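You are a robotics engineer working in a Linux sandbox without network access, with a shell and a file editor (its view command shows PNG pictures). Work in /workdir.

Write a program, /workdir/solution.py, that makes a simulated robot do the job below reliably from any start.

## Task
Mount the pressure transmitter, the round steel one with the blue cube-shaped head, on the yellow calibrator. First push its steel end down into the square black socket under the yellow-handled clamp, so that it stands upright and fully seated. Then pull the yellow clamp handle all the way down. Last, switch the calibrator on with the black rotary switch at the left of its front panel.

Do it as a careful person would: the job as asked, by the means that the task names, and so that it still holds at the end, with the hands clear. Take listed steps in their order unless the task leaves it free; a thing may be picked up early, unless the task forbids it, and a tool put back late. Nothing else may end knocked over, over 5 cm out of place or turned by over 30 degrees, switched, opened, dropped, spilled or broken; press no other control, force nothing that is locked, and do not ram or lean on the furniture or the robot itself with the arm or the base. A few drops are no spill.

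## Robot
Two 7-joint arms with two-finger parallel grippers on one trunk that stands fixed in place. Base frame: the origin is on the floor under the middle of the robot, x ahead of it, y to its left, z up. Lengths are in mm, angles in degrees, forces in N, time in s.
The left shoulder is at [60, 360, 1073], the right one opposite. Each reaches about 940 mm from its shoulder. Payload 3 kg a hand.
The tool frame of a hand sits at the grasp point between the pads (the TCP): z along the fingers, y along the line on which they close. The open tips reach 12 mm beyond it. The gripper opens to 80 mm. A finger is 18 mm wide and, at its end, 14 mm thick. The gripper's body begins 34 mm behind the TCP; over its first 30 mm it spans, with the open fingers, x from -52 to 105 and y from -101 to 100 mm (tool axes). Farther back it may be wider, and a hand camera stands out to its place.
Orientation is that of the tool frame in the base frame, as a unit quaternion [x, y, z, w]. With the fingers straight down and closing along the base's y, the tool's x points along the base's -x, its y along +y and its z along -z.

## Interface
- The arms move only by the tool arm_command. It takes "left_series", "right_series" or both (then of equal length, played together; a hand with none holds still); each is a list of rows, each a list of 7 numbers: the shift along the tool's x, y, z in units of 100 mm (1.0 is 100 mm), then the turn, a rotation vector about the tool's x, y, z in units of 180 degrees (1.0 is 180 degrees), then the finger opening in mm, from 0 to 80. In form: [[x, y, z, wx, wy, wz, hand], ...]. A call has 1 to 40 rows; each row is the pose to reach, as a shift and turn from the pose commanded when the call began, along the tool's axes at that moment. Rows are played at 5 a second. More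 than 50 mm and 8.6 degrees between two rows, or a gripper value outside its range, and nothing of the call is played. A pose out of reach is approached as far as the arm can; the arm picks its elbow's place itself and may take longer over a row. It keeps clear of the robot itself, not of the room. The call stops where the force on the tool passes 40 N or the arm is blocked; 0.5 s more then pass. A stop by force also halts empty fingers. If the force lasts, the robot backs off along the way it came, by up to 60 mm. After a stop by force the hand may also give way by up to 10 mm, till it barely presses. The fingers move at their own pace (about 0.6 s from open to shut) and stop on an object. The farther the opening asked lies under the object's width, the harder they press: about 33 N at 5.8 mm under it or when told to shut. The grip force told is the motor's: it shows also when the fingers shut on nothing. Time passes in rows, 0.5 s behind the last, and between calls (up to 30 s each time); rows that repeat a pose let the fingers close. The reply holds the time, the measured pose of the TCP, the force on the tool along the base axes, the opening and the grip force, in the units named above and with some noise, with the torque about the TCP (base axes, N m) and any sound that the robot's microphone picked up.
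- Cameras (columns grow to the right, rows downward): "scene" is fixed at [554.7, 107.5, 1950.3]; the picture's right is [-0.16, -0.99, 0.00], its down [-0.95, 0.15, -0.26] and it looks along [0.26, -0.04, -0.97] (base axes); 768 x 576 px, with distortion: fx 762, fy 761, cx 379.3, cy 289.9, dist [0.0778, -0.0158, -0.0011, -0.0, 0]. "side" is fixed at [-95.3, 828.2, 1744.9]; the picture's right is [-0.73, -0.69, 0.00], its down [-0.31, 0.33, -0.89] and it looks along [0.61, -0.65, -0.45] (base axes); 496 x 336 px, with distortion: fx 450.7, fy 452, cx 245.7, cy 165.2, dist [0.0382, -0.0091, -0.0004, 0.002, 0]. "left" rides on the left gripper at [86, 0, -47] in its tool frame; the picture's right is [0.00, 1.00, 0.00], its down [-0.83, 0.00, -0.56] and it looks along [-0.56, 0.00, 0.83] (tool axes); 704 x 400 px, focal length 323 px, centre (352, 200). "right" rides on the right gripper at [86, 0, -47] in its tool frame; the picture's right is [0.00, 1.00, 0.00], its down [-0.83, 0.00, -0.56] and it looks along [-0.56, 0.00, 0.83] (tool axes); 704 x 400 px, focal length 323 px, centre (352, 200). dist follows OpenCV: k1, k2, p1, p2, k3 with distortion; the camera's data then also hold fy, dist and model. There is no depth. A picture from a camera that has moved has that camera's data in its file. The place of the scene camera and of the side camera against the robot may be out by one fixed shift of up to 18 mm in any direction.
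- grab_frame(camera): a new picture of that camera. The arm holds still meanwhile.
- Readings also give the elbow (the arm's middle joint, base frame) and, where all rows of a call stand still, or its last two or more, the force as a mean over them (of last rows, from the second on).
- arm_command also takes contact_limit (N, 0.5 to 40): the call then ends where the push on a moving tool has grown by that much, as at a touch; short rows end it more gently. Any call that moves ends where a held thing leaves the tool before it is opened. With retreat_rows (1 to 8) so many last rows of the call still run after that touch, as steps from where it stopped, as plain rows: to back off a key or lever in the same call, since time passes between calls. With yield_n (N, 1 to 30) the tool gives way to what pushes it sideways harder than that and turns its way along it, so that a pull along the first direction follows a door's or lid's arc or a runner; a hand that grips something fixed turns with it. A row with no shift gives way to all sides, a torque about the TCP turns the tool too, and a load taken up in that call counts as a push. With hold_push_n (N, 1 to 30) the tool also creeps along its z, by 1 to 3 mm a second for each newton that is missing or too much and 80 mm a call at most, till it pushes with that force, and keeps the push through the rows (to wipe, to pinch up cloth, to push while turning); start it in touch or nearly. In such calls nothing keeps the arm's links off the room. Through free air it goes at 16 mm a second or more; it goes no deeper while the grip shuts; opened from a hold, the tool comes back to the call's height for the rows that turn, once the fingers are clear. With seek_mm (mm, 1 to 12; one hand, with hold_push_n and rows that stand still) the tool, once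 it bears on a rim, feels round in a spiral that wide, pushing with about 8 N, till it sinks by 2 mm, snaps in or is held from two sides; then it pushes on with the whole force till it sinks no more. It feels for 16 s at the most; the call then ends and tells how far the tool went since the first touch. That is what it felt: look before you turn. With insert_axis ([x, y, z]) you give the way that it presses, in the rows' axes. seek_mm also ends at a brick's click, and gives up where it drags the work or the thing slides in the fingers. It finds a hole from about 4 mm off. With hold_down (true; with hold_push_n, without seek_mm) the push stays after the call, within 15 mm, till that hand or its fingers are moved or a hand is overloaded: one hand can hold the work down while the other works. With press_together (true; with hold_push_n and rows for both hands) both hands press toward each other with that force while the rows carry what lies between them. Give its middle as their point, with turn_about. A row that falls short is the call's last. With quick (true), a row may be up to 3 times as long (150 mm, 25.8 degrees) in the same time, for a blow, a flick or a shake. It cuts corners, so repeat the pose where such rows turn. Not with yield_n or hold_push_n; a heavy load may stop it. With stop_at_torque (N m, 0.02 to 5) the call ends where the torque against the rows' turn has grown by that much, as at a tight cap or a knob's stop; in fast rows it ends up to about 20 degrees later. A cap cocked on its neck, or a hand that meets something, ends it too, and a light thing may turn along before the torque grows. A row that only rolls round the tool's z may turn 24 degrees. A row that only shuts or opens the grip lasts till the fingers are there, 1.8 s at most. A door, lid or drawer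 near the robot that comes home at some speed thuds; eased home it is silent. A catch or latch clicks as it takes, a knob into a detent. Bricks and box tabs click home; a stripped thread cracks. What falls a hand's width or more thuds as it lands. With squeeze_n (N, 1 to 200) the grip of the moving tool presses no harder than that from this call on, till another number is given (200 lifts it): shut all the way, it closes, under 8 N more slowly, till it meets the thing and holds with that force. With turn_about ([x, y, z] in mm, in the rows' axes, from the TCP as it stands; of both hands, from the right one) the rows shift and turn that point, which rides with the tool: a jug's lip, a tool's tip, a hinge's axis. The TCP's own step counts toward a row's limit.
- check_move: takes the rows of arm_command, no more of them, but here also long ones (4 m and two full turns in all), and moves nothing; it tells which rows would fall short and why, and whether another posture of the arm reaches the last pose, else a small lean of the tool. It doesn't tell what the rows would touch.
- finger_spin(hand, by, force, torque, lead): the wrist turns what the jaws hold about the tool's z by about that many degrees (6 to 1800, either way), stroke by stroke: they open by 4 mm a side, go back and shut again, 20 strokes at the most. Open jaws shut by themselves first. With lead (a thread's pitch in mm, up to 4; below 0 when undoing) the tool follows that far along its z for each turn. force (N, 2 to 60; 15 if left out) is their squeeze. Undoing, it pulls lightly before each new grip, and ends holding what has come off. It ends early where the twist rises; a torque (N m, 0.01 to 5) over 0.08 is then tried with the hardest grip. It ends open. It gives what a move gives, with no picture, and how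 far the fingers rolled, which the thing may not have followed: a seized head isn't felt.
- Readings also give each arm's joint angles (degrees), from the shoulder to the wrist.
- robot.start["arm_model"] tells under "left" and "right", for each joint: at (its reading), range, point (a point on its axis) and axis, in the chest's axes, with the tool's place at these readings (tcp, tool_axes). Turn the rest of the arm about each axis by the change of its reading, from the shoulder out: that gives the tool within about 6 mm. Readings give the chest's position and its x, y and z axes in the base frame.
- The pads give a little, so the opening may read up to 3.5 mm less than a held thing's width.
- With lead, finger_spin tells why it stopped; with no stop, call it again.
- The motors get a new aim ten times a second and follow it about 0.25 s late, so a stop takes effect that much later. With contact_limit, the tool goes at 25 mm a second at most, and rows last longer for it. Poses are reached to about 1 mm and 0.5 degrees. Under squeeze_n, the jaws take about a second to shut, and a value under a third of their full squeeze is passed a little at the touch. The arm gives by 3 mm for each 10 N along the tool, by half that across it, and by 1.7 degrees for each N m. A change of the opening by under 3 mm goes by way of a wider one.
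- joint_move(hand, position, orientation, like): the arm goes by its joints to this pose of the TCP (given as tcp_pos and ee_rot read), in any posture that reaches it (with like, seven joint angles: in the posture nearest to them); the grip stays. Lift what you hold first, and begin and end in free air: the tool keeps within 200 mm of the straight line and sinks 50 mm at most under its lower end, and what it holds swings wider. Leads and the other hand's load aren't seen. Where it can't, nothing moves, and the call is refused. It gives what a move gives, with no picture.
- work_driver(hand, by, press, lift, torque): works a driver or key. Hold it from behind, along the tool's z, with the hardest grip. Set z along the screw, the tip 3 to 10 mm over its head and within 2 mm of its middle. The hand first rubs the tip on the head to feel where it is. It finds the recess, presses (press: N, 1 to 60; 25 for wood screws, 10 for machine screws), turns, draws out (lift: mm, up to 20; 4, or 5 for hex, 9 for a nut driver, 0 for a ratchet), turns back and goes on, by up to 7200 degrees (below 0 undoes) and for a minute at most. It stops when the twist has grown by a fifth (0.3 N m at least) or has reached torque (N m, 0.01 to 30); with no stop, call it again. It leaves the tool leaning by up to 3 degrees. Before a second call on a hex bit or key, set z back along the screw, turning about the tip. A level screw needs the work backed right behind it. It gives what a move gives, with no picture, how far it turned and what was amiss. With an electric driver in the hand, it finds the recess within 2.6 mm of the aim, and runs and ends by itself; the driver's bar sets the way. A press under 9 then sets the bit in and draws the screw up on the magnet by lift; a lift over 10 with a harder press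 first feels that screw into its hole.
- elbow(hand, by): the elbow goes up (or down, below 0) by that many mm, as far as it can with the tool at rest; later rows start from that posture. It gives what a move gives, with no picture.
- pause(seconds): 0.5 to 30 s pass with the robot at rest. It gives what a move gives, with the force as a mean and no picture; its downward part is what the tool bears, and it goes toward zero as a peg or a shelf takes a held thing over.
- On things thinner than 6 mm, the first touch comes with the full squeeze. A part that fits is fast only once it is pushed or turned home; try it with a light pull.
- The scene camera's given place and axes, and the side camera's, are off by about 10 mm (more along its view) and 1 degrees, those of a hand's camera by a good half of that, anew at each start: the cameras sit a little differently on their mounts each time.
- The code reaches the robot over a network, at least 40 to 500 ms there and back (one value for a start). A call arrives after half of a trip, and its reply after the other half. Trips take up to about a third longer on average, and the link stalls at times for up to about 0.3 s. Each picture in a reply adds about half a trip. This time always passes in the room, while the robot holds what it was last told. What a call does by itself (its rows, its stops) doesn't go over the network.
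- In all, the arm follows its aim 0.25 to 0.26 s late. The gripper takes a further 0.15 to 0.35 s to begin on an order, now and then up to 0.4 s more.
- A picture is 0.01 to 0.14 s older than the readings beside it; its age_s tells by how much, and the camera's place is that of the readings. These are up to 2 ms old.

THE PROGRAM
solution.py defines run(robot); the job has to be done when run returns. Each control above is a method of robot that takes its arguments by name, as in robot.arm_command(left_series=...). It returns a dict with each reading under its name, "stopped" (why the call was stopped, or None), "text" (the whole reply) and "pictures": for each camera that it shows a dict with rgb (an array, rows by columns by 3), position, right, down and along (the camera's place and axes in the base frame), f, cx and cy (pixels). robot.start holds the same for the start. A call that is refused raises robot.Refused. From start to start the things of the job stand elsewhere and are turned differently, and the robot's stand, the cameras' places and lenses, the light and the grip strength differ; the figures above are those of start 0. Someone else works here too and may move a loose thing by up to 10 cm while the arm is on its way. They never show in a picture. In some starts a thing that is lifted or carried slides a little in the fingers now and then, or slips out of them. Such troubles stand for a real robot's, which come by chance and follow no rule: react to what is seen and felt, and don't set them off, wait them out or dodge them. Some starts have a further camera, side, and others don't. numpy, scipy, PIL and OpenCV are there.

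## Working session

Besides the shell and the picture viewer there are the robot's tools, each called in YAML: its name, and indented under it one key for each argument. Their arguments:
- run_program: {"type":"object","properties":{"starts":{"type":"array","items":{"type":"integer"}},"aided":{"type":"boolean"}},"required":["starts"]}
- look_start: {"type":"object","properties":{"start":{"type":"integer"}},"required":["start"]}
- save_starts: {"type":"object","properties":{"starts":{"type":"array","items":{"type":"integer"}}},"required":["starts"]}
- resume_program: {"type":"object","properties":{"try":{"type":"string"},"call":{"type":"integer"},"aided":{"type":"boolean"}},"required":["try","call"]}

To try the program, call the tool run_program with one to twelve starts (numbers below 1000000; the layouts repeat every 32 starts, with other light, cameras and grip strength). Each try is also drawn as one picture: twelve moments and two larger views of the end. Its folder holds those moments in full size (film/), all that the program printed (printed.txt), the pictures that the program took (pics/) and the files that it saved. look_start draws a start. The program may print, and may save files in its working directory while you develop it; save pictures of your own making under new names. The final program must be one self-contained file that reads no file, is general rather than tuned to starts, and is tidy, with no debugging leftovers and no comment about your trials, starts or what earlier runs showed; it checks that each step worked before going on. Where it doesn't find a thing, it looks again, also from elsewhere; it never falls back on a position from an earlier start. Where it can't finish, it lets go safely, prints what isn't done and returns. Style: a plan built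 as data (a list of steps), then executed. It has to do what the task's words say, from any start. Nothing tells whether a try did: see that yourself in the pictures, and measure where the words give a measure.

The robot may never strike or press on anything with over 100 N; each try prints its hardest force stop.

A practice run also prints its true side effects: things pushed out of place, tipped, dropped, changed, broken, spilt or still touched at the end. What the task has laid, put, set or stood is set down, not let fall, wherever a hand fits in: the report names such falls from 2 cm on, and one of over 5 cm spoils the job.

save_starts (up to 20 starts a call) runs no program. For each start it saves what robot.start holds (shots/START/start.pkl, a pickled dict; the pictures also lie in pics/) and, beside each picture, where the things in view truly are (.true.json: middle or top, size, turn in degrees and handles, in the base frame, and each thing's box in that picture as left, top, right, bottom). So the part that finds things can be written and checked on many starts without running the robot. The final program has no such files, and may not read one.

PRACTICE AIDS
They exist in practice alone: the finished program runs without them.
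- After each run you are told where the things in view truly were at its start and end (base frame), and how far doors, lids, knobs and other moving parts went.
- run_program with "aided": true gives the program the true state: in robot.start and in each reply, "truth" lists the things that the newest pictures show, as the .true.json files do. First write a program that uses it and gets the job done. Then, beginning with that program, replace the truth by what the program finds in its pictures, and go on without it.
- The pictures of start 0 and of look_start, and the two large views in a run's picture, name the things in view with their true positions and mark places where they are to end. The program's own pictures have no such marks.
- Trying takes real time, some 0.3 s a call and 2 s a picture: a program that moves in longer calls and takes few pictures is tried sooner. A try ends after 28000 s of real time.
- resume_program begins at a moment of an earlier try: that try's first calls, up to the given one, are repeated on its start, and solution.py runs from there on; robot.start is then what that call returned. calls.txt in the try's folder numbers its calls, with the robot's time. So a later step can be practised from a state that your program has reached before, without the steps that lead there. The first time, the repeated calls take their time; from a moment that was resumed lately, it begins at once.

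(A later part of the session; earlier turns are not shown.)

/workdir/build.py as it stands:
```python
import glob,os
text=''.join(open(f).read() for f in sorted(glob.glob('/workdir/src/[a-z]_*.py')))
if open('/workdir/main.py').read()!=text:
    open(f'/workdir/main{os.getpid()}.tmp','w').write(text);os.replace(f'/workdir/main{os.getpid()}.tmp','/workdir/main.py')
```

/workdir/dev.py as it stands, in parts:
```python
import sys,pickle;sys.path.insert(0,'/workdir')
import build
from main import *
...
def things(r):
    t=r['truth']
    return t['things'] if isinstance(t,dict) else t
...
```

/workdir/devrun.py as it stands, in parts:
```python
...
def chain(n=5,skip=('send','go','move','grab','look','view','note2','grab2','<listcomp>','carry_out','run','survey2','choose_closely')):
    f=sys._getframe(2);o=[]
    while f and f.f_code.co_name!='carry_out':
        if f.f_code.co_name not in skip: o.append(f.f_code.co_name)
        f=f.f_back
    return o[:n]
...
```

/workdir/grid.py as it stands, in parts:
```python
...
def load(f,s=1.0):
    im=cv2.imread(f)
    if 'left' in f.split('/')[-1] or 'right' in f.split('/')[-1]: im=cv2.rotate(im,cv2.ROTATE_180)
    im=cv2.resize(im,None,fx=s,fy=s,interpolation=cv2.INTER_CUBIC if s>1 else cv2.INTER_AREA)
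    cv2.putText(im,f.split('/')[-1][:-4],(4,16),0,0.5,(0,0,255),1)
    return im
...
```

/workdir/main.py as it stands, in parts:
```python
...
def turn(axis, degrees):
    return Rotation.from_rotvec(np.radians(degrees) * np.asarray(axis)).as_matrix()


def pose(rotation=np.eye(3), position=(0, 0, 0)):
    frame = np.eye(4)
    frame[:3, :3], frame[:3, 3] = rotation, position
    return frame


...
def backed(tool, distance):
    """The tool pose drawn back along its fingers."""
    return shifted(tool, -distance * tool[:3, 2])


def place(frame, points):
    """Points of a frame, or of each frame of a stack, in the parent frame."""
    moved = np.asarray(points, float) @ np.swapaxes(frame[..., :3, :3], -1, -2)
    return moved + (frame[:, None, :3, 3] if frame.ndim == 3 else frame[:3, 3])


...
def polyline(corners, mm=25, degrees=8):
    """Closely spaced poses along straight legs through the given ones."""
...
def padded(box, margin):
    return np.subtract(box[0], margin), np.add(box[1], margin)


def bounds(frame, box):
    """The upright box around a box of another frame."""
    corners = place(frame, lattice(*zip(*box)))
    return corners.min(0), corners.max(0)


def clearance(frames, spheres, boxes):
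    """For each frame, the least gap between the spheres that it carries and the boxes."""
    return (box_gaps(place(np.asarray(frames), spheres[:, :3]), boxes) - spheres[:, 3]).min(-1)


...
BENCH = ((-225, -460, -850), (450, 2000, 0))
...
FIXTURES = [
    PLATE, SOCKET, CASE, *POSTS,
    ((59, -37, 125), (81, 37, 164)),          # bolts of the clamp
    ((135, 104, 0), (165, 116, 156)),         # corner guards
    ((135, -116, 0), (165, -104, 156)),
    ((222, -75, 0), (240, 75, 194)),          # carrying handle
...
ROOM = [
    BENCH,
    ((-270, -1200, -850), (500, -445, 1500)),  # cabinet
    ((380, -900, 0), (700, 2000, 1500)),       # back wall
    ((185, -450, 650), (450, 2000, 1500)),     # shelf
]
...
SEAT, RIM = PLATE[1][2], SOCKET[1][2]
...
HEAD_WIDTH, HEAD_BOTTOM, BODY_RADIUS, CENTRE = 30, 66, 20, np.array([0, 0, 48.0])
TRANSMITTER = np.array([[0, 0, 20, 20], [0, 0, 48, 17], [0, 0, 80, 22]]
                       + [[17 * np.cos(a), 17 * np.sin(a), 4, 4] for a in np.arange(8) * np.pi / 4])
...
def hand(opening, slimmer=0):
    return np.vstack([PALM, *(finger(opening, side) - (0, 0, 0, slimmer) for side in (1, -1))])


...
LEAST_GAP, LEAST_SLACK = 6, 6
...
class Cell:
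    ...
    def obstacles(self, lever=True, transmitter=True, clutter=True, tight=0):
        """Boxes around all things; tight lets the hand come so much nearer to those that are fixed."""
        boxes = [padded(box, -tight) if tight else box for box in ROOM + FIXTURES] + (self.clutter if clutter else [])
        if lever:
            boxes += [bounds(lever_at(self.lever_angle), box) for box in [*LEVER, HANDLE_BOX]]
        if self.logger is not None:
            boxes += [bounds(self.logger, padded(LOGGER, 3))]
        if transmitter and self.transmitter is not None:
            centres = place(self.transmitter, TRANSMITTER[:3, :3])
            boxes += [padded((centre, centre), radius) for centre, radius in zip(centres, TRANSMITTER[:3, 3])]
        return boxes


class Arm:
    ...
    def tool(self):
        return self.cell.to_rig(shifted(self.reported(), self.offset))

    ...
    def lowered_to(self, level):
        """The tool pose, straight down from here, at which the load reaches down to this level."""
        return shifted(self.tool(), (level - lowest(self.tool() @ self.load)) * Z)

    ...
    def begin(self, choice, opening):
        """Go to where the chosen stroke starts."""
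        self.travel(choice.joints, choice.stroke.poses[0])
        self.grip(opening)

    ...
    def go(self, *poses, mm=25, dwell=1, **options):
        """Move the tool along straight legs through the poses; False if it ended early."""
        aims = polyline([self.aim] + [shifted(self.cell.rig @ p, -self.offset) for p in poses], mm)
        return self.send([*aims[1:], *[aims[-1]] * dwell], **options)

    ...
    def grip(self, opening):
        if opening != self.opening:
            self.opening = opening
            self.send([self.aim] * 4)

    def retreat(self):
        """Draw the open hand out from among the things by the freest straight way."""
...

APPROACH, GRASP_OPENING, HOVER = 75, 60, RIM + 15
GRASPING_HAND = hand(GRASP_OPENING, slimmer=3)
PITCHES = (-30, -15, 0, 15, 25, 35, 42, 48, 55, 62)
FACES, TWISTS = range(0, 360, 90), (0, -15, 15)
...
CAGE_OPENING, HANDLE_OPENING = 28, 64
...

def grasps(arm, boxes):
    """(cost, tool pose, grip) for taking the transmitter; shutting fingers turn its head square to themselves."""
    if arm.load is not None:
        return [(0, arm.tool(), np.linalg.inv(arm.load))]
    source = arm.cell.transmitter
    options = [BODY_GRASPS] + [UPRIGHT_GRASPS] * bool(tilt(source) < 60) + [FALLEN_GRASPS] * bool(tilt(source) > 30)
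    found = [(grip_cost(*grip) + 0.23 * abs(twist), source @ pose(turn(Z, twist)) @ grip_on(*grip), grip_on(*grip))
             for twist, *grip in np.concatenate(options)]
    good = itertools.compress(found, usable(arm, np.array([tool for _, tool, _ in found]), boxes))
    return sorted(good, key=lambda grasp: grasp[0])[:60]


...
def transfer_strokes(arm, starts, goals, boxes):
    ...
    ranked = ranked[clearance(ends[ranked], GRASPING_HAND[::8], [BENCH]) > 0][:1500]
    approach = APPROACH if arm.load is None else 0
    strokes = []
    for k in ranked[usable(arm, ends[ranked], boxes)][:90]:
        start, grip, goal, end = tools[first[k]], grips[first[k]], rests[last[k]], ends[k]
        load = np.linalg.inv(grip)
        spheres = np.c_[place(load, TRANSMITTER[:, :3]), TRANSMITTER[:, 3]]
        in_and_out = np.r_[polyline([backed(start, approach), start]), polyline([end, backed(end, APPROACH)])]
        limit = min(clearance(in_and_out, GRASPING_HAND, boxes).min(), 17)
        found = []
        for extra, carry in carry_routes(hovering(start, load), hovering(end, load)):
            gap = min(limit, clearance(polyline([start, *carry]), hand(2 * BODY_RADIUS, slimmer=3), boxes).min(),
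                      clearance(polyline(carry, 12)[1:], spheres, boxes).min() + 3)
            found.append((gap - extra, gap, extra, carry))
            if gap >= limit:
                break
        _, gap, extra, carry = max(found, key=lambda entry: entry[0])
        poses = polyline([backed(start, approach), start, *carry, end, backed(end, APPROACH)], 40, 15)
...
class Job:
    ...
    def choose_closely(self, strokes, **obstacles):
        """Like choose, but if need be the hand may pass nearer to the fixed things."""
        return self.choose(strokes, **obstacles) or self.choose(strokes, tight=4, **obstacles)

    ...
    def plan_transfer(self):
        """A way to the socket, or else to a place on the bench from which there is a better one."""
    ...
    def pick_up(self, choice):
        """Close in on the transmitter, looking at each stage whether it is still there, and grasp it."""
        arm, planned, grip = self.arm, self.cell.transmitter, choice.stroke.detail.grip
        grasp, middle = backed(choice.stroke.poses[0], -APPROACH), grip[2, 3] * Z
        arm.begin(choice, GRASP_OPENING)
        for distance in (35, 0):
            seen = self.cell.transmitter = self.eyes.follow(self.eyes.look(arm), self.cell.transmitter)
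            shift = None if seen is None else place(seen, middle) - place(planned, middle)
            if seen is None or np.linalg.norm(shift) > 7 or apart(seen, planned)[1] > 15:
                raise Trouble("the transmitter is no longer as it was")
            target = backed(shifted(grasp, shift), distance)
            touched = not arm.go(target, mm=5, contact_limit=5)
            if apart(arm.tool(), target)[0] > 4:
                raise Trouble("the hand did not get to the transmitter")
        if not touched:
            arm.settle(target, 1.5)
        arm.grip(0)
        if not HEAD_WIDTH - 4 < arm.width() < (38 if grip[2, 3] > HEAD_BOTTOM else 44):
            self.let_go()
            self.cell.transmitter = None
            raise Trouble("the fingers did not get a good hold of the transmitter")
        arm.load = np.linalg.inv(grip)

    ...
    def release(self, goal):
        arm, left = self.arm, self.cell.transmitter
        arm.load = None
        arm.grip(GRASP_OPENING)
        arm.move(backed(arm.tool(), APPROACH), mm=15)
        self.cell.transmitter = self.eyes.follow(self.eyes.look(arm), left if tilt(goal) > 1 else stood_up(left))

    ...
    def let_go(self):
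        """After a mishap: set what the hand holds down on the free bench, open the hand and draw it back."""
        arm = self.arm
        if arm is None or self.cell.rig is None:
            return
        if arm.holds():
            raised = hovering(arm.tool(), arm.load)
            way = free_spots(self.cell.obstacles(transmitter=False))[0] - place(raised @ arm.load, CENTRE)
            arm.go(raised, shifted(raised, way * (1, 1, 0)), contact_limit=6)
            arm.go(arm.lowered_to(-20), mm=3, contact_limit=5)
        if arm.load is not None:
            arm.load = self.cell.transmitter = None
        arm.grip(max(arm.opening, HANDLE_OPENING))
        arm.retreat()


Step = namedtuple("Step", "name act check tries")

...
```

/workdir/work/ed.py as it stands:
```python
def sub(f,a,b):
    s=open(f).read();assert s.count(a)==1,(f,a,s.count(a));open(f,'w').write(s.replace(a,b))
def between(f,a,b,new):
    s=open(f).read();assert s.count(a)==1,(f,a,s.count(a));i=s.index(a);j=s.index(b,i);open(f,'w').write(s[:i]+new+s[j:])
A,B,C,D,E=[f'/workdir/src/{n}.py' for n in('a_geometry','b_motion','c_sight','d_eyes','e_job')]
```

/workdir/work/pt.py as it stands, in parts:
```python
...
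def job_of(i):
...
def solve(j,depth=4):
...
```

```bash
cd /workdir && cat > work/pk.py <<'EOF'
from pt import *
LOOSE=pickle.load(open('/workdir/work/loose.pkl','rb'))
def true_gap(i,frames,spheres):
    g=np.full(len(frames),1e3)
    for name,c,yaw,size in LOOSE[i][1]:
        P=pose(turn(Z,yaw),c);h=np.array(size)/2
        g=np.minimum(g,clearance(np.linalg.inv(P)@np.array(frames),spheres,[(-h,h)]))
    return g
def dress(i,j):
    c=j.cell;c.clutter=[((a,b,0),(d,e,h)) for a,b,d,e,h in LOOSE[i][2]]
    lg=[t for t in LOOSE[i][1] if t[0]=='data logger' and abs(t[2]+95)<3]
    if lg: c.logger=pose(turn(Z,lg[0][2]+90),lg[0][1]*(1,1,0))
def case(seed):
    if seed==0:
        i=22;j=job_of(i);dress(i,j);j.cell.transmitter=pose(turn(Z,-123)@turn(Y,90)@turn(Z,180),(-98,223,20))@pose(position=-CENTRE);return i,j
    rnd=np.random.default_rng(seed);i=int(rnd.choice(sorted(LOOSE)));j=job_of(i);c=j.cell;src=c.transmitter[:3,3]
    B=[b for b in c.obstacles(transmitter=False,clutter=False) if b is not BENCH];dress(i,j)
    while True:
        p=src*min(rnd.uniform(0,1.3),1);yaw=rnd.uniform(0,360);p=p+turn(Z,yaw)@X*55+np.r_[rnd.normal(0,20,2),0]
        f=pose(turn(Z,yaw)@turn(Y,90)@turn(Z,90*rnd.integers(4)+rnd.uniform(-20,20)),(*p[:2],20))@pose(position=-CENTRE)
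        if clearance([f],TRANSMITTER,B)[0]>-1 and p[0]>-215 and true_gap(i,[f],TRANSMITTER)[0]>-1: break
    c.transmitter=f;return i,j
if __name__=='__main__':
  for seed in map(int,sys.argv[1:]):
    i,j=case(seed);f=j.cell.transmitter
    far=min(np.linalg.norm(a.chain.shoulder-place(j.cell.rig@f,CENTRE)) for a in j.cell.arms)
    out,ok=solve(j,1);print(seed,i,place(f,CENTRE)[:2],'head',round(np.degrees(np.arctan2(f[1,2],f[0,2]))),f'far {far:.0f} loose {true_gap(i,[f],TRANSMITTER)[0]:.0f}',' | '.join(out),flush=True)
EOF
(OMP_NUM_THREADS=1 timeout 570 python work/pk.py $(seq 0 69) > work/pk1.txt 2>&1 & OMP_NUM_THREADS=1 timeout 570 python work/pk.py $(seq 70 139) > work/pk2.txt 2>&1; wait); cat work/pk1.txt work/pk2.txt | wc -l; cat work/pk1.txt work/pk2.txt | grep -v ' sc '
```

```text
139
0 22 [-98. 223.] head -123 far 479 loose -6 NO WAY 5s
68 16 [-112.  -98.] head -118 far 905 loose 0 NO WAY 4s
82 22 [-77. 373.] head 78 far 415 loose 11 NO WAY 4s
111 16 [ -49. -105.] head -11 far 964 loose 44 NO WAY 4s
```

```bash
cd /workdir && cat > work/pl.py <<'EOF'
from pk import *
BODY=np.array([[0,0,z,19] for z in(19,30,45)]+[[0,0,81,16]]+[[17*np.cos(a),17*np.sin(a),4,3] for a in np.arange(8)*np.pi/4])
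def leaning(seed):
    """Lying against a loose or a fixed thing."""
    if seed==0: return case(0)
    rnd=np.random.default_rng(seed);i=int(rnd.choice(sorted(LOOSE)));j=job_of(i);c=j.cell;src=c.transmitter[:3,3]
    B=[b for b in c.obstacles(transmitter=False,clutter=False) if b is not BENCH];dress(i,j)
    for n in itertools.count():
        p=src*min(rnd.uniform(0,1.3),1);yaw=rnd.uniform(0,360);p=p+turn(Z,yaw)@X*55+np.r_[rnd.normal(0,25+n/40,2),0]
        f=pose(turn(Z,yaw)@turn(Y,90)@turn(Z,90*rnd.integers(4)+rnd.uniform(-20,20)),(*p[:2],20))@pose(position=-CENTRE)
        a,b=clearance([f],BODY,B)[0],true_gap(i,[f],BODY)[0]
        if a>0 and 0<b<8 and p[0]>-215: break
    c.transmitter=f;return i,j
def trimmed(boxes,side,top): return [(np.add(a,(side,side,0)),np.subtract(b,(side,side,top))) for a,b in boxes]
if __name__=='__main__':
  for seed in map(int,sys.argv[1:]):
    i,j=leaning(seed);c=j.cell;f=c.transmitter;cl=c.clutter
    far=min(np.linalg.norm(a.chain.shoulder-place(c.rig@f,CENTRE)) for a in c.arms)
    o=f'{seed} {i} {place(f,CENTRE)[:2]} head {np.degrees(np.arctan2(f[1,2],f[0,2])):.0f} far {far:.0f}'
    for op,side,top in((60,0,0),(50,0,0),(50,4,12),(50,8,20)):
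        main.GRASPING_HAND=H=hand(op,slimmer=3);c.transmitter=f;c.clutter=trimmed(cl,side,top)
        try: ch=j.plan_transfer()
        except Trouble: o+=' | -';continue
        g=true_gap(i,ch.stroke.poses[:3],hand(op)).min();d=ch.stroke.detail
        o+=f' | op{op} s{side} true gap {g:.0f} p{np.degrees(np.arccos(-d.grip[2,2])):.0f} h{d.grip[2,3]:.0f}';break
    print(o,flush=True)
EOF
(OMP_NUM_THREADS=1 timeout 570 python work/pl.py $(seq 0 39) > work/pl1.txt 2>&1 & OMP_NUM_THREADS=1 timeout 570 python work/pl.py $(seq 40 79) > work/pl2.txt 2>&1; wait); cat work/pl1.txt work/pl2.txt
```

```text
0 22 [-98. 223.] head -123 far 479 | - | - | op50 s4 true gap 3 p105 h10
1 16 [-137. -113.] head -149 far 889 | - | - | - | -
2 25 [-100.  149.] head 109 far 728 | op60 s0 true gap 8 p120 h80
3 25 [-125.  138.] head 122 far 711 | op60 s0 true gap 28 p90 h44
4 22 [-82. 178.] head 172 far 519 | op60 s0 true gap 29 p90 h44
5 21 [-123.  153.] head 68 far 591 | op60 s0 true gap 14 p90 h44
6 15 [-103.  162.] head 112 far 555 | op60 s0 true gap 27 p90 h28
7 29 [-150. -113.] head -175 far 590 | op60 s0 true gap 20 p48 h87
8 22 [-78. 326.] head 66 far 435 | op60 s0 true gap 10 p90 h12
9 14 [-77. 185.] head 154 far 553 | op60 s0 true gap 29 p90 h44
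10 24 [-92. 157.] head 122 far 603 | op60 s0 true gap 27 p90 h44
11 3 [-153.  142.] head 120 far 587 | op60 s0 true gap 24 p90 h44
12 19 [ -83. -140.] head -176 far 728 | op60 s0 true gap 14 p75 h46
13 28 [-110. -166.] head -95 far 567 | op60 s0 true gap 19 p90 h28
14 3 [-200.  149.] head 48 far 562 | op60 s0 true gap 25 p105 h80
15 29 [ -99. -179.] head -132 far 628 | op60 s0 true gap 16 p105 h10
16 18 [-160.  -95.] head -68 far 748 | op60 s0 true gap 13 p105 h81
17 23 [-140.  -18.] head -125 far 687 | op60 s0 true gap 14 p90 h44
18 28 [-108. -185.] head -34 far 583 | op60 s0 true gap 14 p90 h28
19 19 [ -80. -161.] head -144 far 748 | op60 s0 true gap 15 p105 h42
20 28 [-149. -183.] head -48 far 566 | op60 s0 true gap 19 p90 h28
21 8 [-132.  140.] head 125 far 639 | op60 s0 true gap 14 p75 h46
22 24 [-130.    4.] head -157 far 549 | op60 s0 true gap 12 p90 h28
23 0 [-131.  159.] head 164 far 710 | op60 s0 true gap 33 p90 h12
24 12 [-138. -119.] head -169 far 557 | op60 s0 true gap 15 p48 h87
25 17 [-115.  139.] head 101 far 733 | op60 s0 true gap 14 p105 h81
26 27 [-142. -211.] head 165 far 588 | op60 s0 true gap 20 p105 h42
27 0 [-131.  143.] head 134 far 724 | op60 s0 true gap 20 p75 h46
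28 21 [-152.  164.] head 175 far 569 | op60 s0 true gap 7 p42 h88
29 29 [-148. -110.] head 167 far 593 | op60 s0 true gap 34 p42 h91
30 2 [-151.  -26.] head -157 far 690 | op60 s0 true gap 8 p42 h91
31 18 [-140. -111.] head -41 far 769 | op60 s0 true gap 12 p120 h41
32 27 [-128. -370.] head -117 far 640 | op60 s0 true gap 19 p90 h12
33 27 [-158. -307.] head 115 far 593 | op60 s0 true gap 12 p105 h81
34 1 [-148.  158.] head 33 far 704 | op60 s0 true gap 23 p90 h12
35 2 [-90. -29.] head -117 far 716 | op60 s0 true gap 18 p90 h12
36 12 [-113.  -16.] head -145 far 566 | op60 s0 true gap 16 p90 h44
37 4 [-144.  139.] head 102 far 552 | op60 s0 true gap 39 p105 h42
38 7 [ -82. -136.] head -140 far 857 | op60 s0 true gap 17 p90 h12
39 30 [-157. -162.] head -131 far 810 | op60 s0 true gap 24 p105 h10
40 18 [-160. -106.] head -96 far 758 | op60 s0 true gap 27 p105 h26
41 21 [-175.  146.] head 101 far 573 | op60 s0 true gap 19 p75 h46
42 2 [-119.   -4.] head -132 far 683 | op60 s0 true gap 18 p90 h44
43 17 [-96. 146.] head 126 far 735 | op60 s0 true gap 22 p90 h82
44 21 [-124.  137.] head -63 far 603 | op60 s0 true gap 70 p62 h84
45 29 [ -88. -164.] head -133 far 639 | op60 s0 true gap 15 p105 h26
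46 17 [-110.  148.] head 93 far 727 | op60 s0 true gap 30 p90 h44
47 2 [-95. -47.] head -109 far 730 | op60 s0 true gap 11 p105 h26
48 3 [-187.  154.] head 84 far 563 | op60 s0 true gap 34 p90 h44
49 1 [-188.  186.] head 88 far 665 | op60 s0 true gap 15 p90 h28
50 24 [-97.  10.] head -129 far 580 | op60 s0 true gap 22 p120 h80
51 12 [-112.   -8.] head 71 far 566 | op60 s0 true gap 54 p42 h88
52 30 [-178. -141.] head -70 far 785 | op60 s0 true gap 11 p105 h79
53 23 [-187.  233.] head 82 far 458 | - | - | - | -
54 9 [-142.  133.] head 91 far 583 | op60 s0 true gap 25 p90 h44
55 30 [-173. -219.] head -96 far 821 | op60 s0 true gap 17 p75 h84
56 12 [-105. -100.] head -113 far 583 | - | op50 s0 true gap 3 p90 h82
57 1 [-164.  174.] head 134 far 684 | op60 s0 true gap 14 p105 h10
58 17 [-204.  304.] head 151 far 556 | op60 s0 true gap 50 p55 h84
59 24 [-140.    3.] head 151 far 540 | op60 s0 true gap 30 p42 h85
60 4 [-128.  139.] head -72 far 560 | op60 s0 true gap 59 p48 h90
61 14 [-110.  143.] head 137 far 566 | op60 s0 true gap 29 p90 h44
62 15 [-140.  144.] head 53 far 550 | op60 s0 true gap 13 p90 h44
63 15 [-133.  137.] head 81 far 560 | op60 s0 true gap 7 p105 h80
64 17 [-94. 200.] head 119 far 689 | op60 s0 true gap 3 p105 h42
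65 4 [-159.  167.] head -12 far 523 | op60 s0 true gap 11 p120 h9
66 29 [ -86. -145.] head -141 far 644 | op60 s0 true gap 16 p105 h42
67 24 [-94. 168.] head 125 far 604 | op60 s0 true gap 24 p90 h28
68 16 [ -97. -150.] head -46 far 941 | - | - | - | -
69 1 [-145.  150.] head 47 far 712 | op60 s0 true gap 25 p90 h28
70 20 [-91. 236.] head 115 far 611 | op60 s0 true gap 7 p105 h10
71 29 [-103. -158.] head -107 far 627 | op60 s0 true gap 14 p105 h10
72 29 [-124. -116.] head 174 far 613 | op60 s0 true gap 15 p90 h12
73 25 [-129.  144.] head 121 far 704 | op60 s0 true gap 26 p90 h44
74 5 [-113.  170.] head -174 far 708 | op60 s0 true gap 21 p90 h28
75 21 [-111.  186.] head 85 far 570 | op60 s0 true gap 10 p105 h26
76 18 [-129.  -96.] head -79 far 759 | op60 s0 true gap 20 p90 h28
77 1 [-111.  139.] head 111 far 735 | op60 s0 true gap 27 p90 h44
78 23 [-203.  155.] head -110 far 514 | op60 s0 true gap 47 p42 h85
79 2 [-104.   -8.] head -144 far 693 | op60 s0 true gap 21 p90 h28
```

```bash
cd /workdir && cp -r src work/src_v1 && PYTHONPATH=work python - <<'EOF'
from ed import *
sub(B,'''        """Boxes around all things; tight lets the hand come so much nearer to those that are fixed."""
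        boxes = [padded(box, -tight) if tight else box for box in ROOM + FIXTURES] + (self.clutter if clutter else [])
''','''        """Boxes around all things; tight trims them, most of all the clutter's heights, which are upper bounds."""
        boxes = [padded(box, -tight) if tight else box for box in ROOM + FIXTURES]
        if clutter:
            boxes += [padded(box, (-tight, -tight, -3 * tight)) for box in self.clutter]
''')
sub(B,'''APPROACH, GRASP_OPENING, HOVER = 75, 60, RIM + 15
GRASPING_HAND = hand(GRASP_OPENING, slimmer=3)
''','''APPROACH, HOVER = 75, RIM + 15
GRASP_OPENINGS = (60, 55, 50)
GRASPING_HAND = hand(min(GRASP_OPENINGS), slimmer=3)
''')
sub(B,'''def grasps(arm, boxes):
''','''def widest_opening(cell, tool):
    """How far there is room to open the fingers on the straight way to or from this grasp."""
    way, boxes = polyline([tool, backed(tool, APPROACH)]), cell.obstacles(transmitter=False)
    gaps = np.minimum([clearance(way, hand(opening, slimmer=3), boxes).min() for opening in GRASP_OPENINGS], LEAST_GAP)
    return GRASP_OPENINGS[np.argmax(gaps > gaps.max() - 0.5)]


def grasps(arm, boxes):
''')
sub(B,"        limit = min(clearance(in_and_out, GRASPING_HAND, boxes).min(), 17)\n","        limit = min(clearance(in_and_out, GRASPING_HAND, boxes).min(), 20)\n")
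sub(E,"        arm.begin(choice, GRASP_OPENING)\n","        arm.begin(choice, widest_opening(self.cell, grasp))\n")
sub(E,"        arm.grip(GRASP_OPENING)\n","        arm.grip(widest_opening(self.cell, arm.tool()))\n")
sub(E,'''        """Like choose, but if need be the hand may pass nearer to the fixed things."""''','''        """Like choose, but if need be the hand may pass nearer to things."""''')
sub(E,'''            arm.go(arm.lowered_to(-20), mm=3, contact_limit=5)
        if arm.load is not None:
            arm.load = self.cell.transmitter = None
        arm.grip(max(arm.opening, HANDLE_OPENING))
        arm.retreat()
''','''            arm.go(arm.lowered_to(-20), mm=3, contact_limit=5)
            self.cell.transmitter = arm.tool() @ arm.load
        carried, arm.load = arm.load is not None, None
        arm.grip(max(arm.opening, widest_opening(self.cell, arm.tool())))
        arm.retreat()
        if carried:
            self.cell.transmitter = None
''')
EOF
python -c "import build"; grep -n 'GRASP_OPENING\b' main.py; cat > work/pm.py <<'EOF'
from pl import *
def show(j,i):
    try: ch=j.plan_transfer()
    except Trouble: return 'NO WAY'
    d=ch.stroke.detail;g=backed(ch.stroke.poses[0],-APPROACH)
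    op=(widest_opening(j.cell,g),widest_opening(j.cell,d.goal@d.grip)) if 'widest_opening' in globals() else (60,60)
    tg=true_gap(i,ch.stroke.poses,hand(op[0])).min() if i in LOOSE else -99
    face=np.degrees(np.arctan2(-d.grip[0,1],d.grip[1,1]))
    return f"{ch.arm.side[0]} sc {ch.score:.0f} gap {ch.stroke.gap:.0f} cost {ch.stroke.cost:.1f} p{np.degrees(np.arccos(-d.grip[2,2])):.0f} h{d.grip[2,3]:.0f} face {face:.0f} legs {len(d.carry)} top {max(p[2,3] for p in d.carry):.0f} op {op} true {tg:.0f} "+('SEAT' if d.goal[2,3]==SEAT else 'stop')
for a in sys.argv[1:]:
    if a[0]=='u':
        i=int(a[1:]);j=job_of(i)
        if i in LOOSE: dress(i,j)
    else: i,j=(leaning if a[0]=='l' else case)(int(a[1:]))
    print(a,show(j,i),flush=True)
EOF
(OMP_NUM_THREADS=1 python work/pm.py $(seq -f u%g 0 31) > work/pm1.txt 2>&1 & OMP_NUM_THREADS=1 python work/pm.py l0 l1 l53 l56 l68 l64 l70 l28 c68 c82 c111 > work/pm2.txt 2>&1; wait); cat work/pm2.txt
cp main.py work/main_new.py; cp runs/025_start580854/solution.py main.py; sed -i 's/^import build/pass/' /dev/null; grep -n build dev.py bench.py work/data.py work/pt.py
```

```text
l0 l sc -10 gap 9 cost 41.1 p105 h10 face 180 legs 3 top 135 op (50, 60) true 3 stop
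l1 NO WAY
l53 NO WAY
l56 r sc -5 gap 7 cost 35.0 p75 h85 face 90 legs 4 top 132 op (50, 60) true -11 SEAT
l68 NO WAY
l64 l sc -6 gap 15 cost 43.7 p105 h26 face 180 legs 3 top 135 op (60, 60) true 18 stop
l70 r sc -13 gap 7 cost 42.1 p105 h10 face -90 legs 3 top 135 op (60, 60) true 7 stop
l28 l sc 10 gap 8 cost 19.7 p42 h88 face 90 legs 2 top 135 op (60, 60) true 7 SEAT
c68 NO WAY
c82 NO WAY
c111 NO WAY
dev.py:2:import buildsed: couldn't edit /dev/null: not a regular file
```

```bash
cd /workdir && sed -i "s#glob.glob('/workdir/src/#glob.glob(os.environ.get('SRC','/workdir/src')+'/#" build.py && cat build.py && SRC=/workdir/work/src_v1 OMP_NUM_THREADS=1 python work/pm.py $(seq -f u%g 0 31) > work/pm0.txt 2>&1; python -c "import build"; cmp main.py work/main_new.py; paste -d'\n' work/pm0.txt work/pm1.txt; cat > work/pn.py <<'EOF'
from pl import *
i,j=leaning(56);ch=j.plan_transfer();print(LOOSE[i][2]);d=ch.stroke.detail
P=ch.stroke.poses
for p,a,b in zip(P,true_gap(i,P,hand(50)),true_gap(i,P,hand(36))): print(p[:3,3],round(a),round(b))
EOF
OMP_NUM_THREADS=1 python work/pn.py
```

```text
import glob,os
text=''.join(open(f).read() for f in sorted(glob.glob(os.environ.get('SRC','/workdir/src')+'/[a-z]_*.py')))
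if open('/workdir/main.py').read()!=text:
    open(f'/workdir/main{os.getpid()}.tmp','w').write(text);os.replace(f'/workdir/main{os.getpid()}.tmp','/workdir/main.py')
u0 l sc 25 gap 17 cost 12.9 p55 h84 face -90 legs 2 top 131 op (60, 60) true 58 SEAT
u0 l sc 26 gap 18 cost 12.9 p55 h84 face -90 legs 2 top 131 op (60, 60) true 58 SEAT
u1 l sc 28 gap 12 cost 2.7 p48 h84 face 180 legs 2 top 131 op (60, 60) true 42 SEAT
u1 l sc 28 gap 12 cost 2.7 p48 h84 face 180 legs 2 top 131 op (60, 60) true 42 SEAT
u2 l sc 28 gap 8 cost 1.8 p42 h84 face 180 legs 2 top 131 op (60, 60) true 34 SEAT
u2 l sc 28 gap 8 cost 1.8 p42 h84 face 180 legs 2 top 131 op (60, 60) true 34 SEAT
u3 l sc 30 gap 16 cost 4.6 p55 h84 face 180 legs 2 top 131 op (60, 60) true 23 SEAT
u3 l sc 30 gap 16 cost 4.6 p55 h84 face 180 legs 2 top 131 op (60, 60) true 23 SEAT
u4 r sc 29 gap 14 cost 4.2 p48 h84 face -0 legs 4 top 191 op (60, 60) true 44 SEAT
u4 r sc 29 gap 14 cost 4.2 p48 h84 face -0 legs 4 top 191 op (60, 60) true 44 SEAT
u5 r sc 35 gap 17 cost 2.4 p55 h84 face 180 legs 2 top 131 op (60, 60) true 62 SEAT
u5 r sc 36 gap 18 cost 2.4 p55 h84 face 180 legs 2 top 131 op (60, 60) true 62 SEAT
u6 l sc 32 gap 17 cost 6.1 p62 h84 face -0 legs 2 top 131 op (60, 60) true -99 SEAT
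u6 l sc 33 gap 18 cost 6.1 p62 h84 face -0 legs 2 top 131 op (60, 60) true -99 SEAT
u7 l sc 27 gap 17 cost 11.7 p55 h84 face -90 legs 2 top 131 op (60, 60) true 39 SEAT
u7 l sc 28 gap 18 cost 11.7 p55 h84 face -90 legs 2 top 131 op (60, 60) true 39 SEAT
u8 r sc 35 gap 17 cost 2.3 p55 h84 face 180 legs 2 top 131 op (60, 60) true 30 SEAT
u8 r sc 36 gap 18 cost 2.3 p55 h84 face 180 legs 2 top 131 op (60, 60) true 30 SEAT
u9 l sc 28 gap 14 cost 5.3 p48 h84 face 180 legs 2 top 131 op (60, 60) true 130 SEAT
u9 l sc 28 gap 14 cost 5.3 p48 h84 face 180 legs 2 top 131 op (60, 60) true 130 SEAT
u10 l sc 24 gap 16 cost 4.4 p55 h84 face 180 legs 2 top 131 op (60, 60) true -99 SEAT
u10 l sc 24 gap 16 cost 4.4 p55 h84 face 180 legs 2 top 131 op (60, 60) true -99 SEAT
u11 r sc 35 gap 17 cost 2.3 p55 h84 face 180 legs 2 top 131 op (60, 60) true -99 SEAT
u11 r sc 36 gap 18 cost 2.3 p55 h84 face 180 legs 2 top 131 op (60, 60) true -99 SEAT
u12 r sc 26 gap 8 cost 3.2 p48 h84 face -0 legs 2 top 131 op (60, 60) true 50 SEAT
u12 r sc 26 gap 8 cost 3.2 p48 h84 face -0 legs 2 top 131 op (60, 60) true 50 SEAT
u13 r sc 9 gap 8 cost 22.2 p0 h88 face -0 legs 2 top 135 op (60, 60) true -99 stop
u13 r sc 12 gap 8 cost 18.5 p0 h88 face -0 legs 2 top 135 op (60, 60) true -99 stop
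u14 l sc 31 gap 15 cost 4.9 p62 h84 face 180 legs 5 top 131 op (60, 60) true 43 SEAT
u14 l sc 32 gap 18 cost 7.1 p55 h84 face 180 legs 4 top 131 op (60, 60) true 43 SEAT
u15 l sc 34 gap 17 cost 2.8 p55 h84 face -0 legs 2 top 131 op (60, 60) true 94 SEAT
u15 l sc 35 gap 18 cost 2.8 p55 h84 face -0 legs 2 top 131 op (60, 60) true 94 SEAT
u16 l sc 15 gap 10 cost 12.4 p48 h84 face -90 legs 2 top 131 op (60, 60) true 52 SEAT
u16 l sc 15 gap 10 cost 12.4 p48 h84 face -90 legs 2 top 131 op (60, 60) true 52 SEAT
u17 l sc 29 gap 16 cost 7.8 p55 h84 face 180 legs 2 top 131 op (60, 60) true 35 SEAT
u17 l sc 29 gap 16 cost 7.8 p55 h84 face 180 legs 2 top 131 op (60, 60) true 35 SEAT
u18 l sc 27 gap 8 cost 2.0 p42 h84 face 180 legs 2 top 131 op (60, 60) true 68 SEAT
u18 l sc 27 gap 8 cost 2.0 p42 h84 face 180 legs 2 top 131 op (60, 60) true 68 SEAT
u19 l sc 27 gap 17 cost 11.8 p55 h84 face 90 legs 2 top 131 op (60, 60) true 46 SEAT
u19 l sc 28 gap 18 cost 11.8 p55 h84 face 90 legs 2 top 131 op (60, 60) true 46 SEAT
u20 r sc 30 gap 14 cost 6.3 p48 h84 face 180 legs 5 top 131 op (60, 60) true 68 SEAT
u20 r sc 30 gap 14 cost 6.3 p48 h84 face 180 legs 5 top 131 op (60, 60) true 68 SEAT
u21 l sc 36 gap 17 cost 2.6 p55 h84 face -0 legs 2 top 131 op (60, 60) true 59 SEAT
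u21 l sc 37 gap 18 cost 2.6 p55 h84 face -0 legs 2 top 131 op (60, 60) true 59 SEAT
u22 l sc 29 gap 14 cost 5.9 p48 h84 face 180 legs 2 top 131 op (60, 60) true 25 SEAT
u22 l sc 30 gap 14 cost 5.9 p48 h84 face 180 legs 2 top 131 op (60, 60) true 25 SEAT
u23 l sc 29 gap 14 cost 5.3 p48 h84 face -0 legs 2 top 131 op (60, 60) true 50 SEAT
u23 l sc 30 gap 18 cost 6.3 p55 h84 face -0 legs 2 top 131 op (60, 60) true 48 SEAT
u24 r sc 28 gap 17 cost 9.2 p55 h84 face 90 legs 2 top 131 op (60, 60) true 41 SEAT
u24 r sc 29 gap 18 cost 9.2 p55 h84 face 90 legs 2 top 131 op (60, 60) true 41 SEAT
u25 r sc 34 gap 14 cost 2.2 p48 h84 face 180 legs 2 top 131 op (60, 60) true 67 SEAT
u25 r sc 34 gap 18 cost 3.8 p55 h84 face 180 legs 2 top 131 op (60, 60) true 61 SEAT
u26 l sc 30 gap 14 cost 5.0 p48 h84 face 180 legs 2 top 131 op (60, 60) true -99 SEAT
u26 l sc 30 gap 14 cost 5.0 p48 h84 face 180 legs 2 top 131 op (60, 60) true -99 SEAT
u27 r sc 25 gap 17 cost 12.5 p55 h84 face -90 legs 2 top 131 op (60, 60) true 32 SEAT
u27 r sc 26 gap 18 cost 12.5 p55 h84 face -90 legs 2 top 131 op (60, 60) true 32 SEAT
u28 l sc 29 gap 17 cost 3.3 p55 h84 face -0 legs 2 top 131 op (60, 60) true 64 SEAT
u28 l sc 30 gap 18 cost 3.3 p55 h84 face -0 legs 2 top 131 op (60, 60) true 64 SEAT
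u29 r sc 28 gap 9 cost 2.0 p48 h84 face -0 legs 2 top 131 op (60, 60) true 11 SEAT
u29 r sc 32 gap 12 cost 2.0 p48 h84 face -0 legs 2 top 131 op (60, 60) true 11 SEAT
u30 l sc 34 gap 14 cost 2.6 p48 h84 face 180 legs 2 top 131 op (60, 60) true 39 SEAT
u30 l sc 34 gap 14 cost 2.6 p48 h84 face 180 legs 2 top 131 op (60, 60) true 39 SEAT
u31 r sc 35 gap 17 cost 2.6 p55 h84 face -0 legs 2 top 131 op (60, 60) true -99 SEAT
u31 r sc 36 gap 18 cost 2.6 p55 h84 face -0 legs 2 top 131 op (60, 60) true -99 SEAT
[[-169, 186, -121, 290, 60], [-161, 354, -121, 450, 60], [-153, 458, -129, 498, 60], [-137, -214, -121, -198, 88], [111, 458, 127, 474, 60], [-161, 194, -145, 218, 80], [-153, 226, -137, 266, 80], [-153, 354, -129, 410, 80], [-137, -214, -121, -198, 100]]
[ -89. -169.   93.] 33 29
[-101. -153.   62.] 8 8
[-114. -137.   30.] -11 -11
[-114. -137.   64.] 3 3
[-114. -137.   98.] 29 28
[-114. -137.  132.] 50 52
[-110. -121.  132.] 51 49
[-105. -105.  132.] 46 45
[-101.  -89.  132.] 41 41
[-97. -73. 132.] 38 38
[-92. -58. 132.] 35 36
[-88. -42. 132.] 35 37
[-84. -26. 132.] 39 42
[-79. -10. 132.] 48 48
[-75.   6. 132.] 44 44
[-75.   6. 132.] 44 44
[-43.   6. 132.] 43 43
[-10.   6. 132.] 51 51
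[-10.   6.  97.] 21 21
[-41.  24. 107.] 25 25
[-73.  42. 117.] 43 43
```

```bash
cd /workdir && ls && wc -l src/*.py main.py && cat inject.json; cat build.py; ls work | head -100
```

```text
__pycache__
ba.py
bench.py
brief.py
build.py
cl_search.py
coll.py
core.py
dev.py
devrun.py
devsolution.py
grid.py
inject.json
lib.py
main.py
mont.py
ortho.py
pics
plantest.py
reach.py
runs
shots
show.py
solution.py
src
start0
sw_search.py
tab.py
work
xarm.py
   298 src/a_geometry.py
   450 src/b_motion.py
   251 src/c_sight.py
   362 src/d_eyes.py
   365 src/e_job.py
  1726 main.py
  3452 total
{"tries":2}
import glob,os
text=''.join(open(f).read() for f in sorted(glob.glob(os.environ.get('SRC','/workdir/src')+'/[a-z]_*.py')))
if open('/workdir/main.py').read()!=text:
    open(f'/workdir/main{os.getpid()}.tmp','w').write(text);os.replace(f'/workdir/main{os.getpid()}.tmp','/workdir/main.py')
a.png
att1.pkl
att2.pkl
b.png
ba2.pkl
ba2.py
c1.py
cases.pkl
col.py
cov0.pkl
cov1.pkl
data.py
ed.py
errs.pkl
f1.py
f2.py
g1.py
g1a.txt
g1b.txt
gr.py
h2.py
h3.py
he31.npy
loose.pkl
m0.png
m1.png
m2.png
main_new.py
moved.py
o0.txt
o1.py
o1.txt
o2.txt
pf.py
pg.py
ph.py
pi.py
pic.py
pj.py
pj1.txt
pj2.txt
pk.py
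pk1.txt
pk2.txt
pl.py
pl1.txt
pl2.txt
pm.py
pm0.txt
pm1.txt
pm2.txt
pn.py
pt.py
r1.py
r2.py
r3.py
r4.py
r5.py
r6.py
r7.py
rigs.py
s1.py
s2.py
s3.py
src_old1
src_old2
src_v1
st.py
st2.py
st3.py
st4.py
st5.py
t1.py
t10.py
t2.py
t3.py
t4.py
t5.py
t6.py
t7.py
t8.py
t9.py
unused.py
z.py
```

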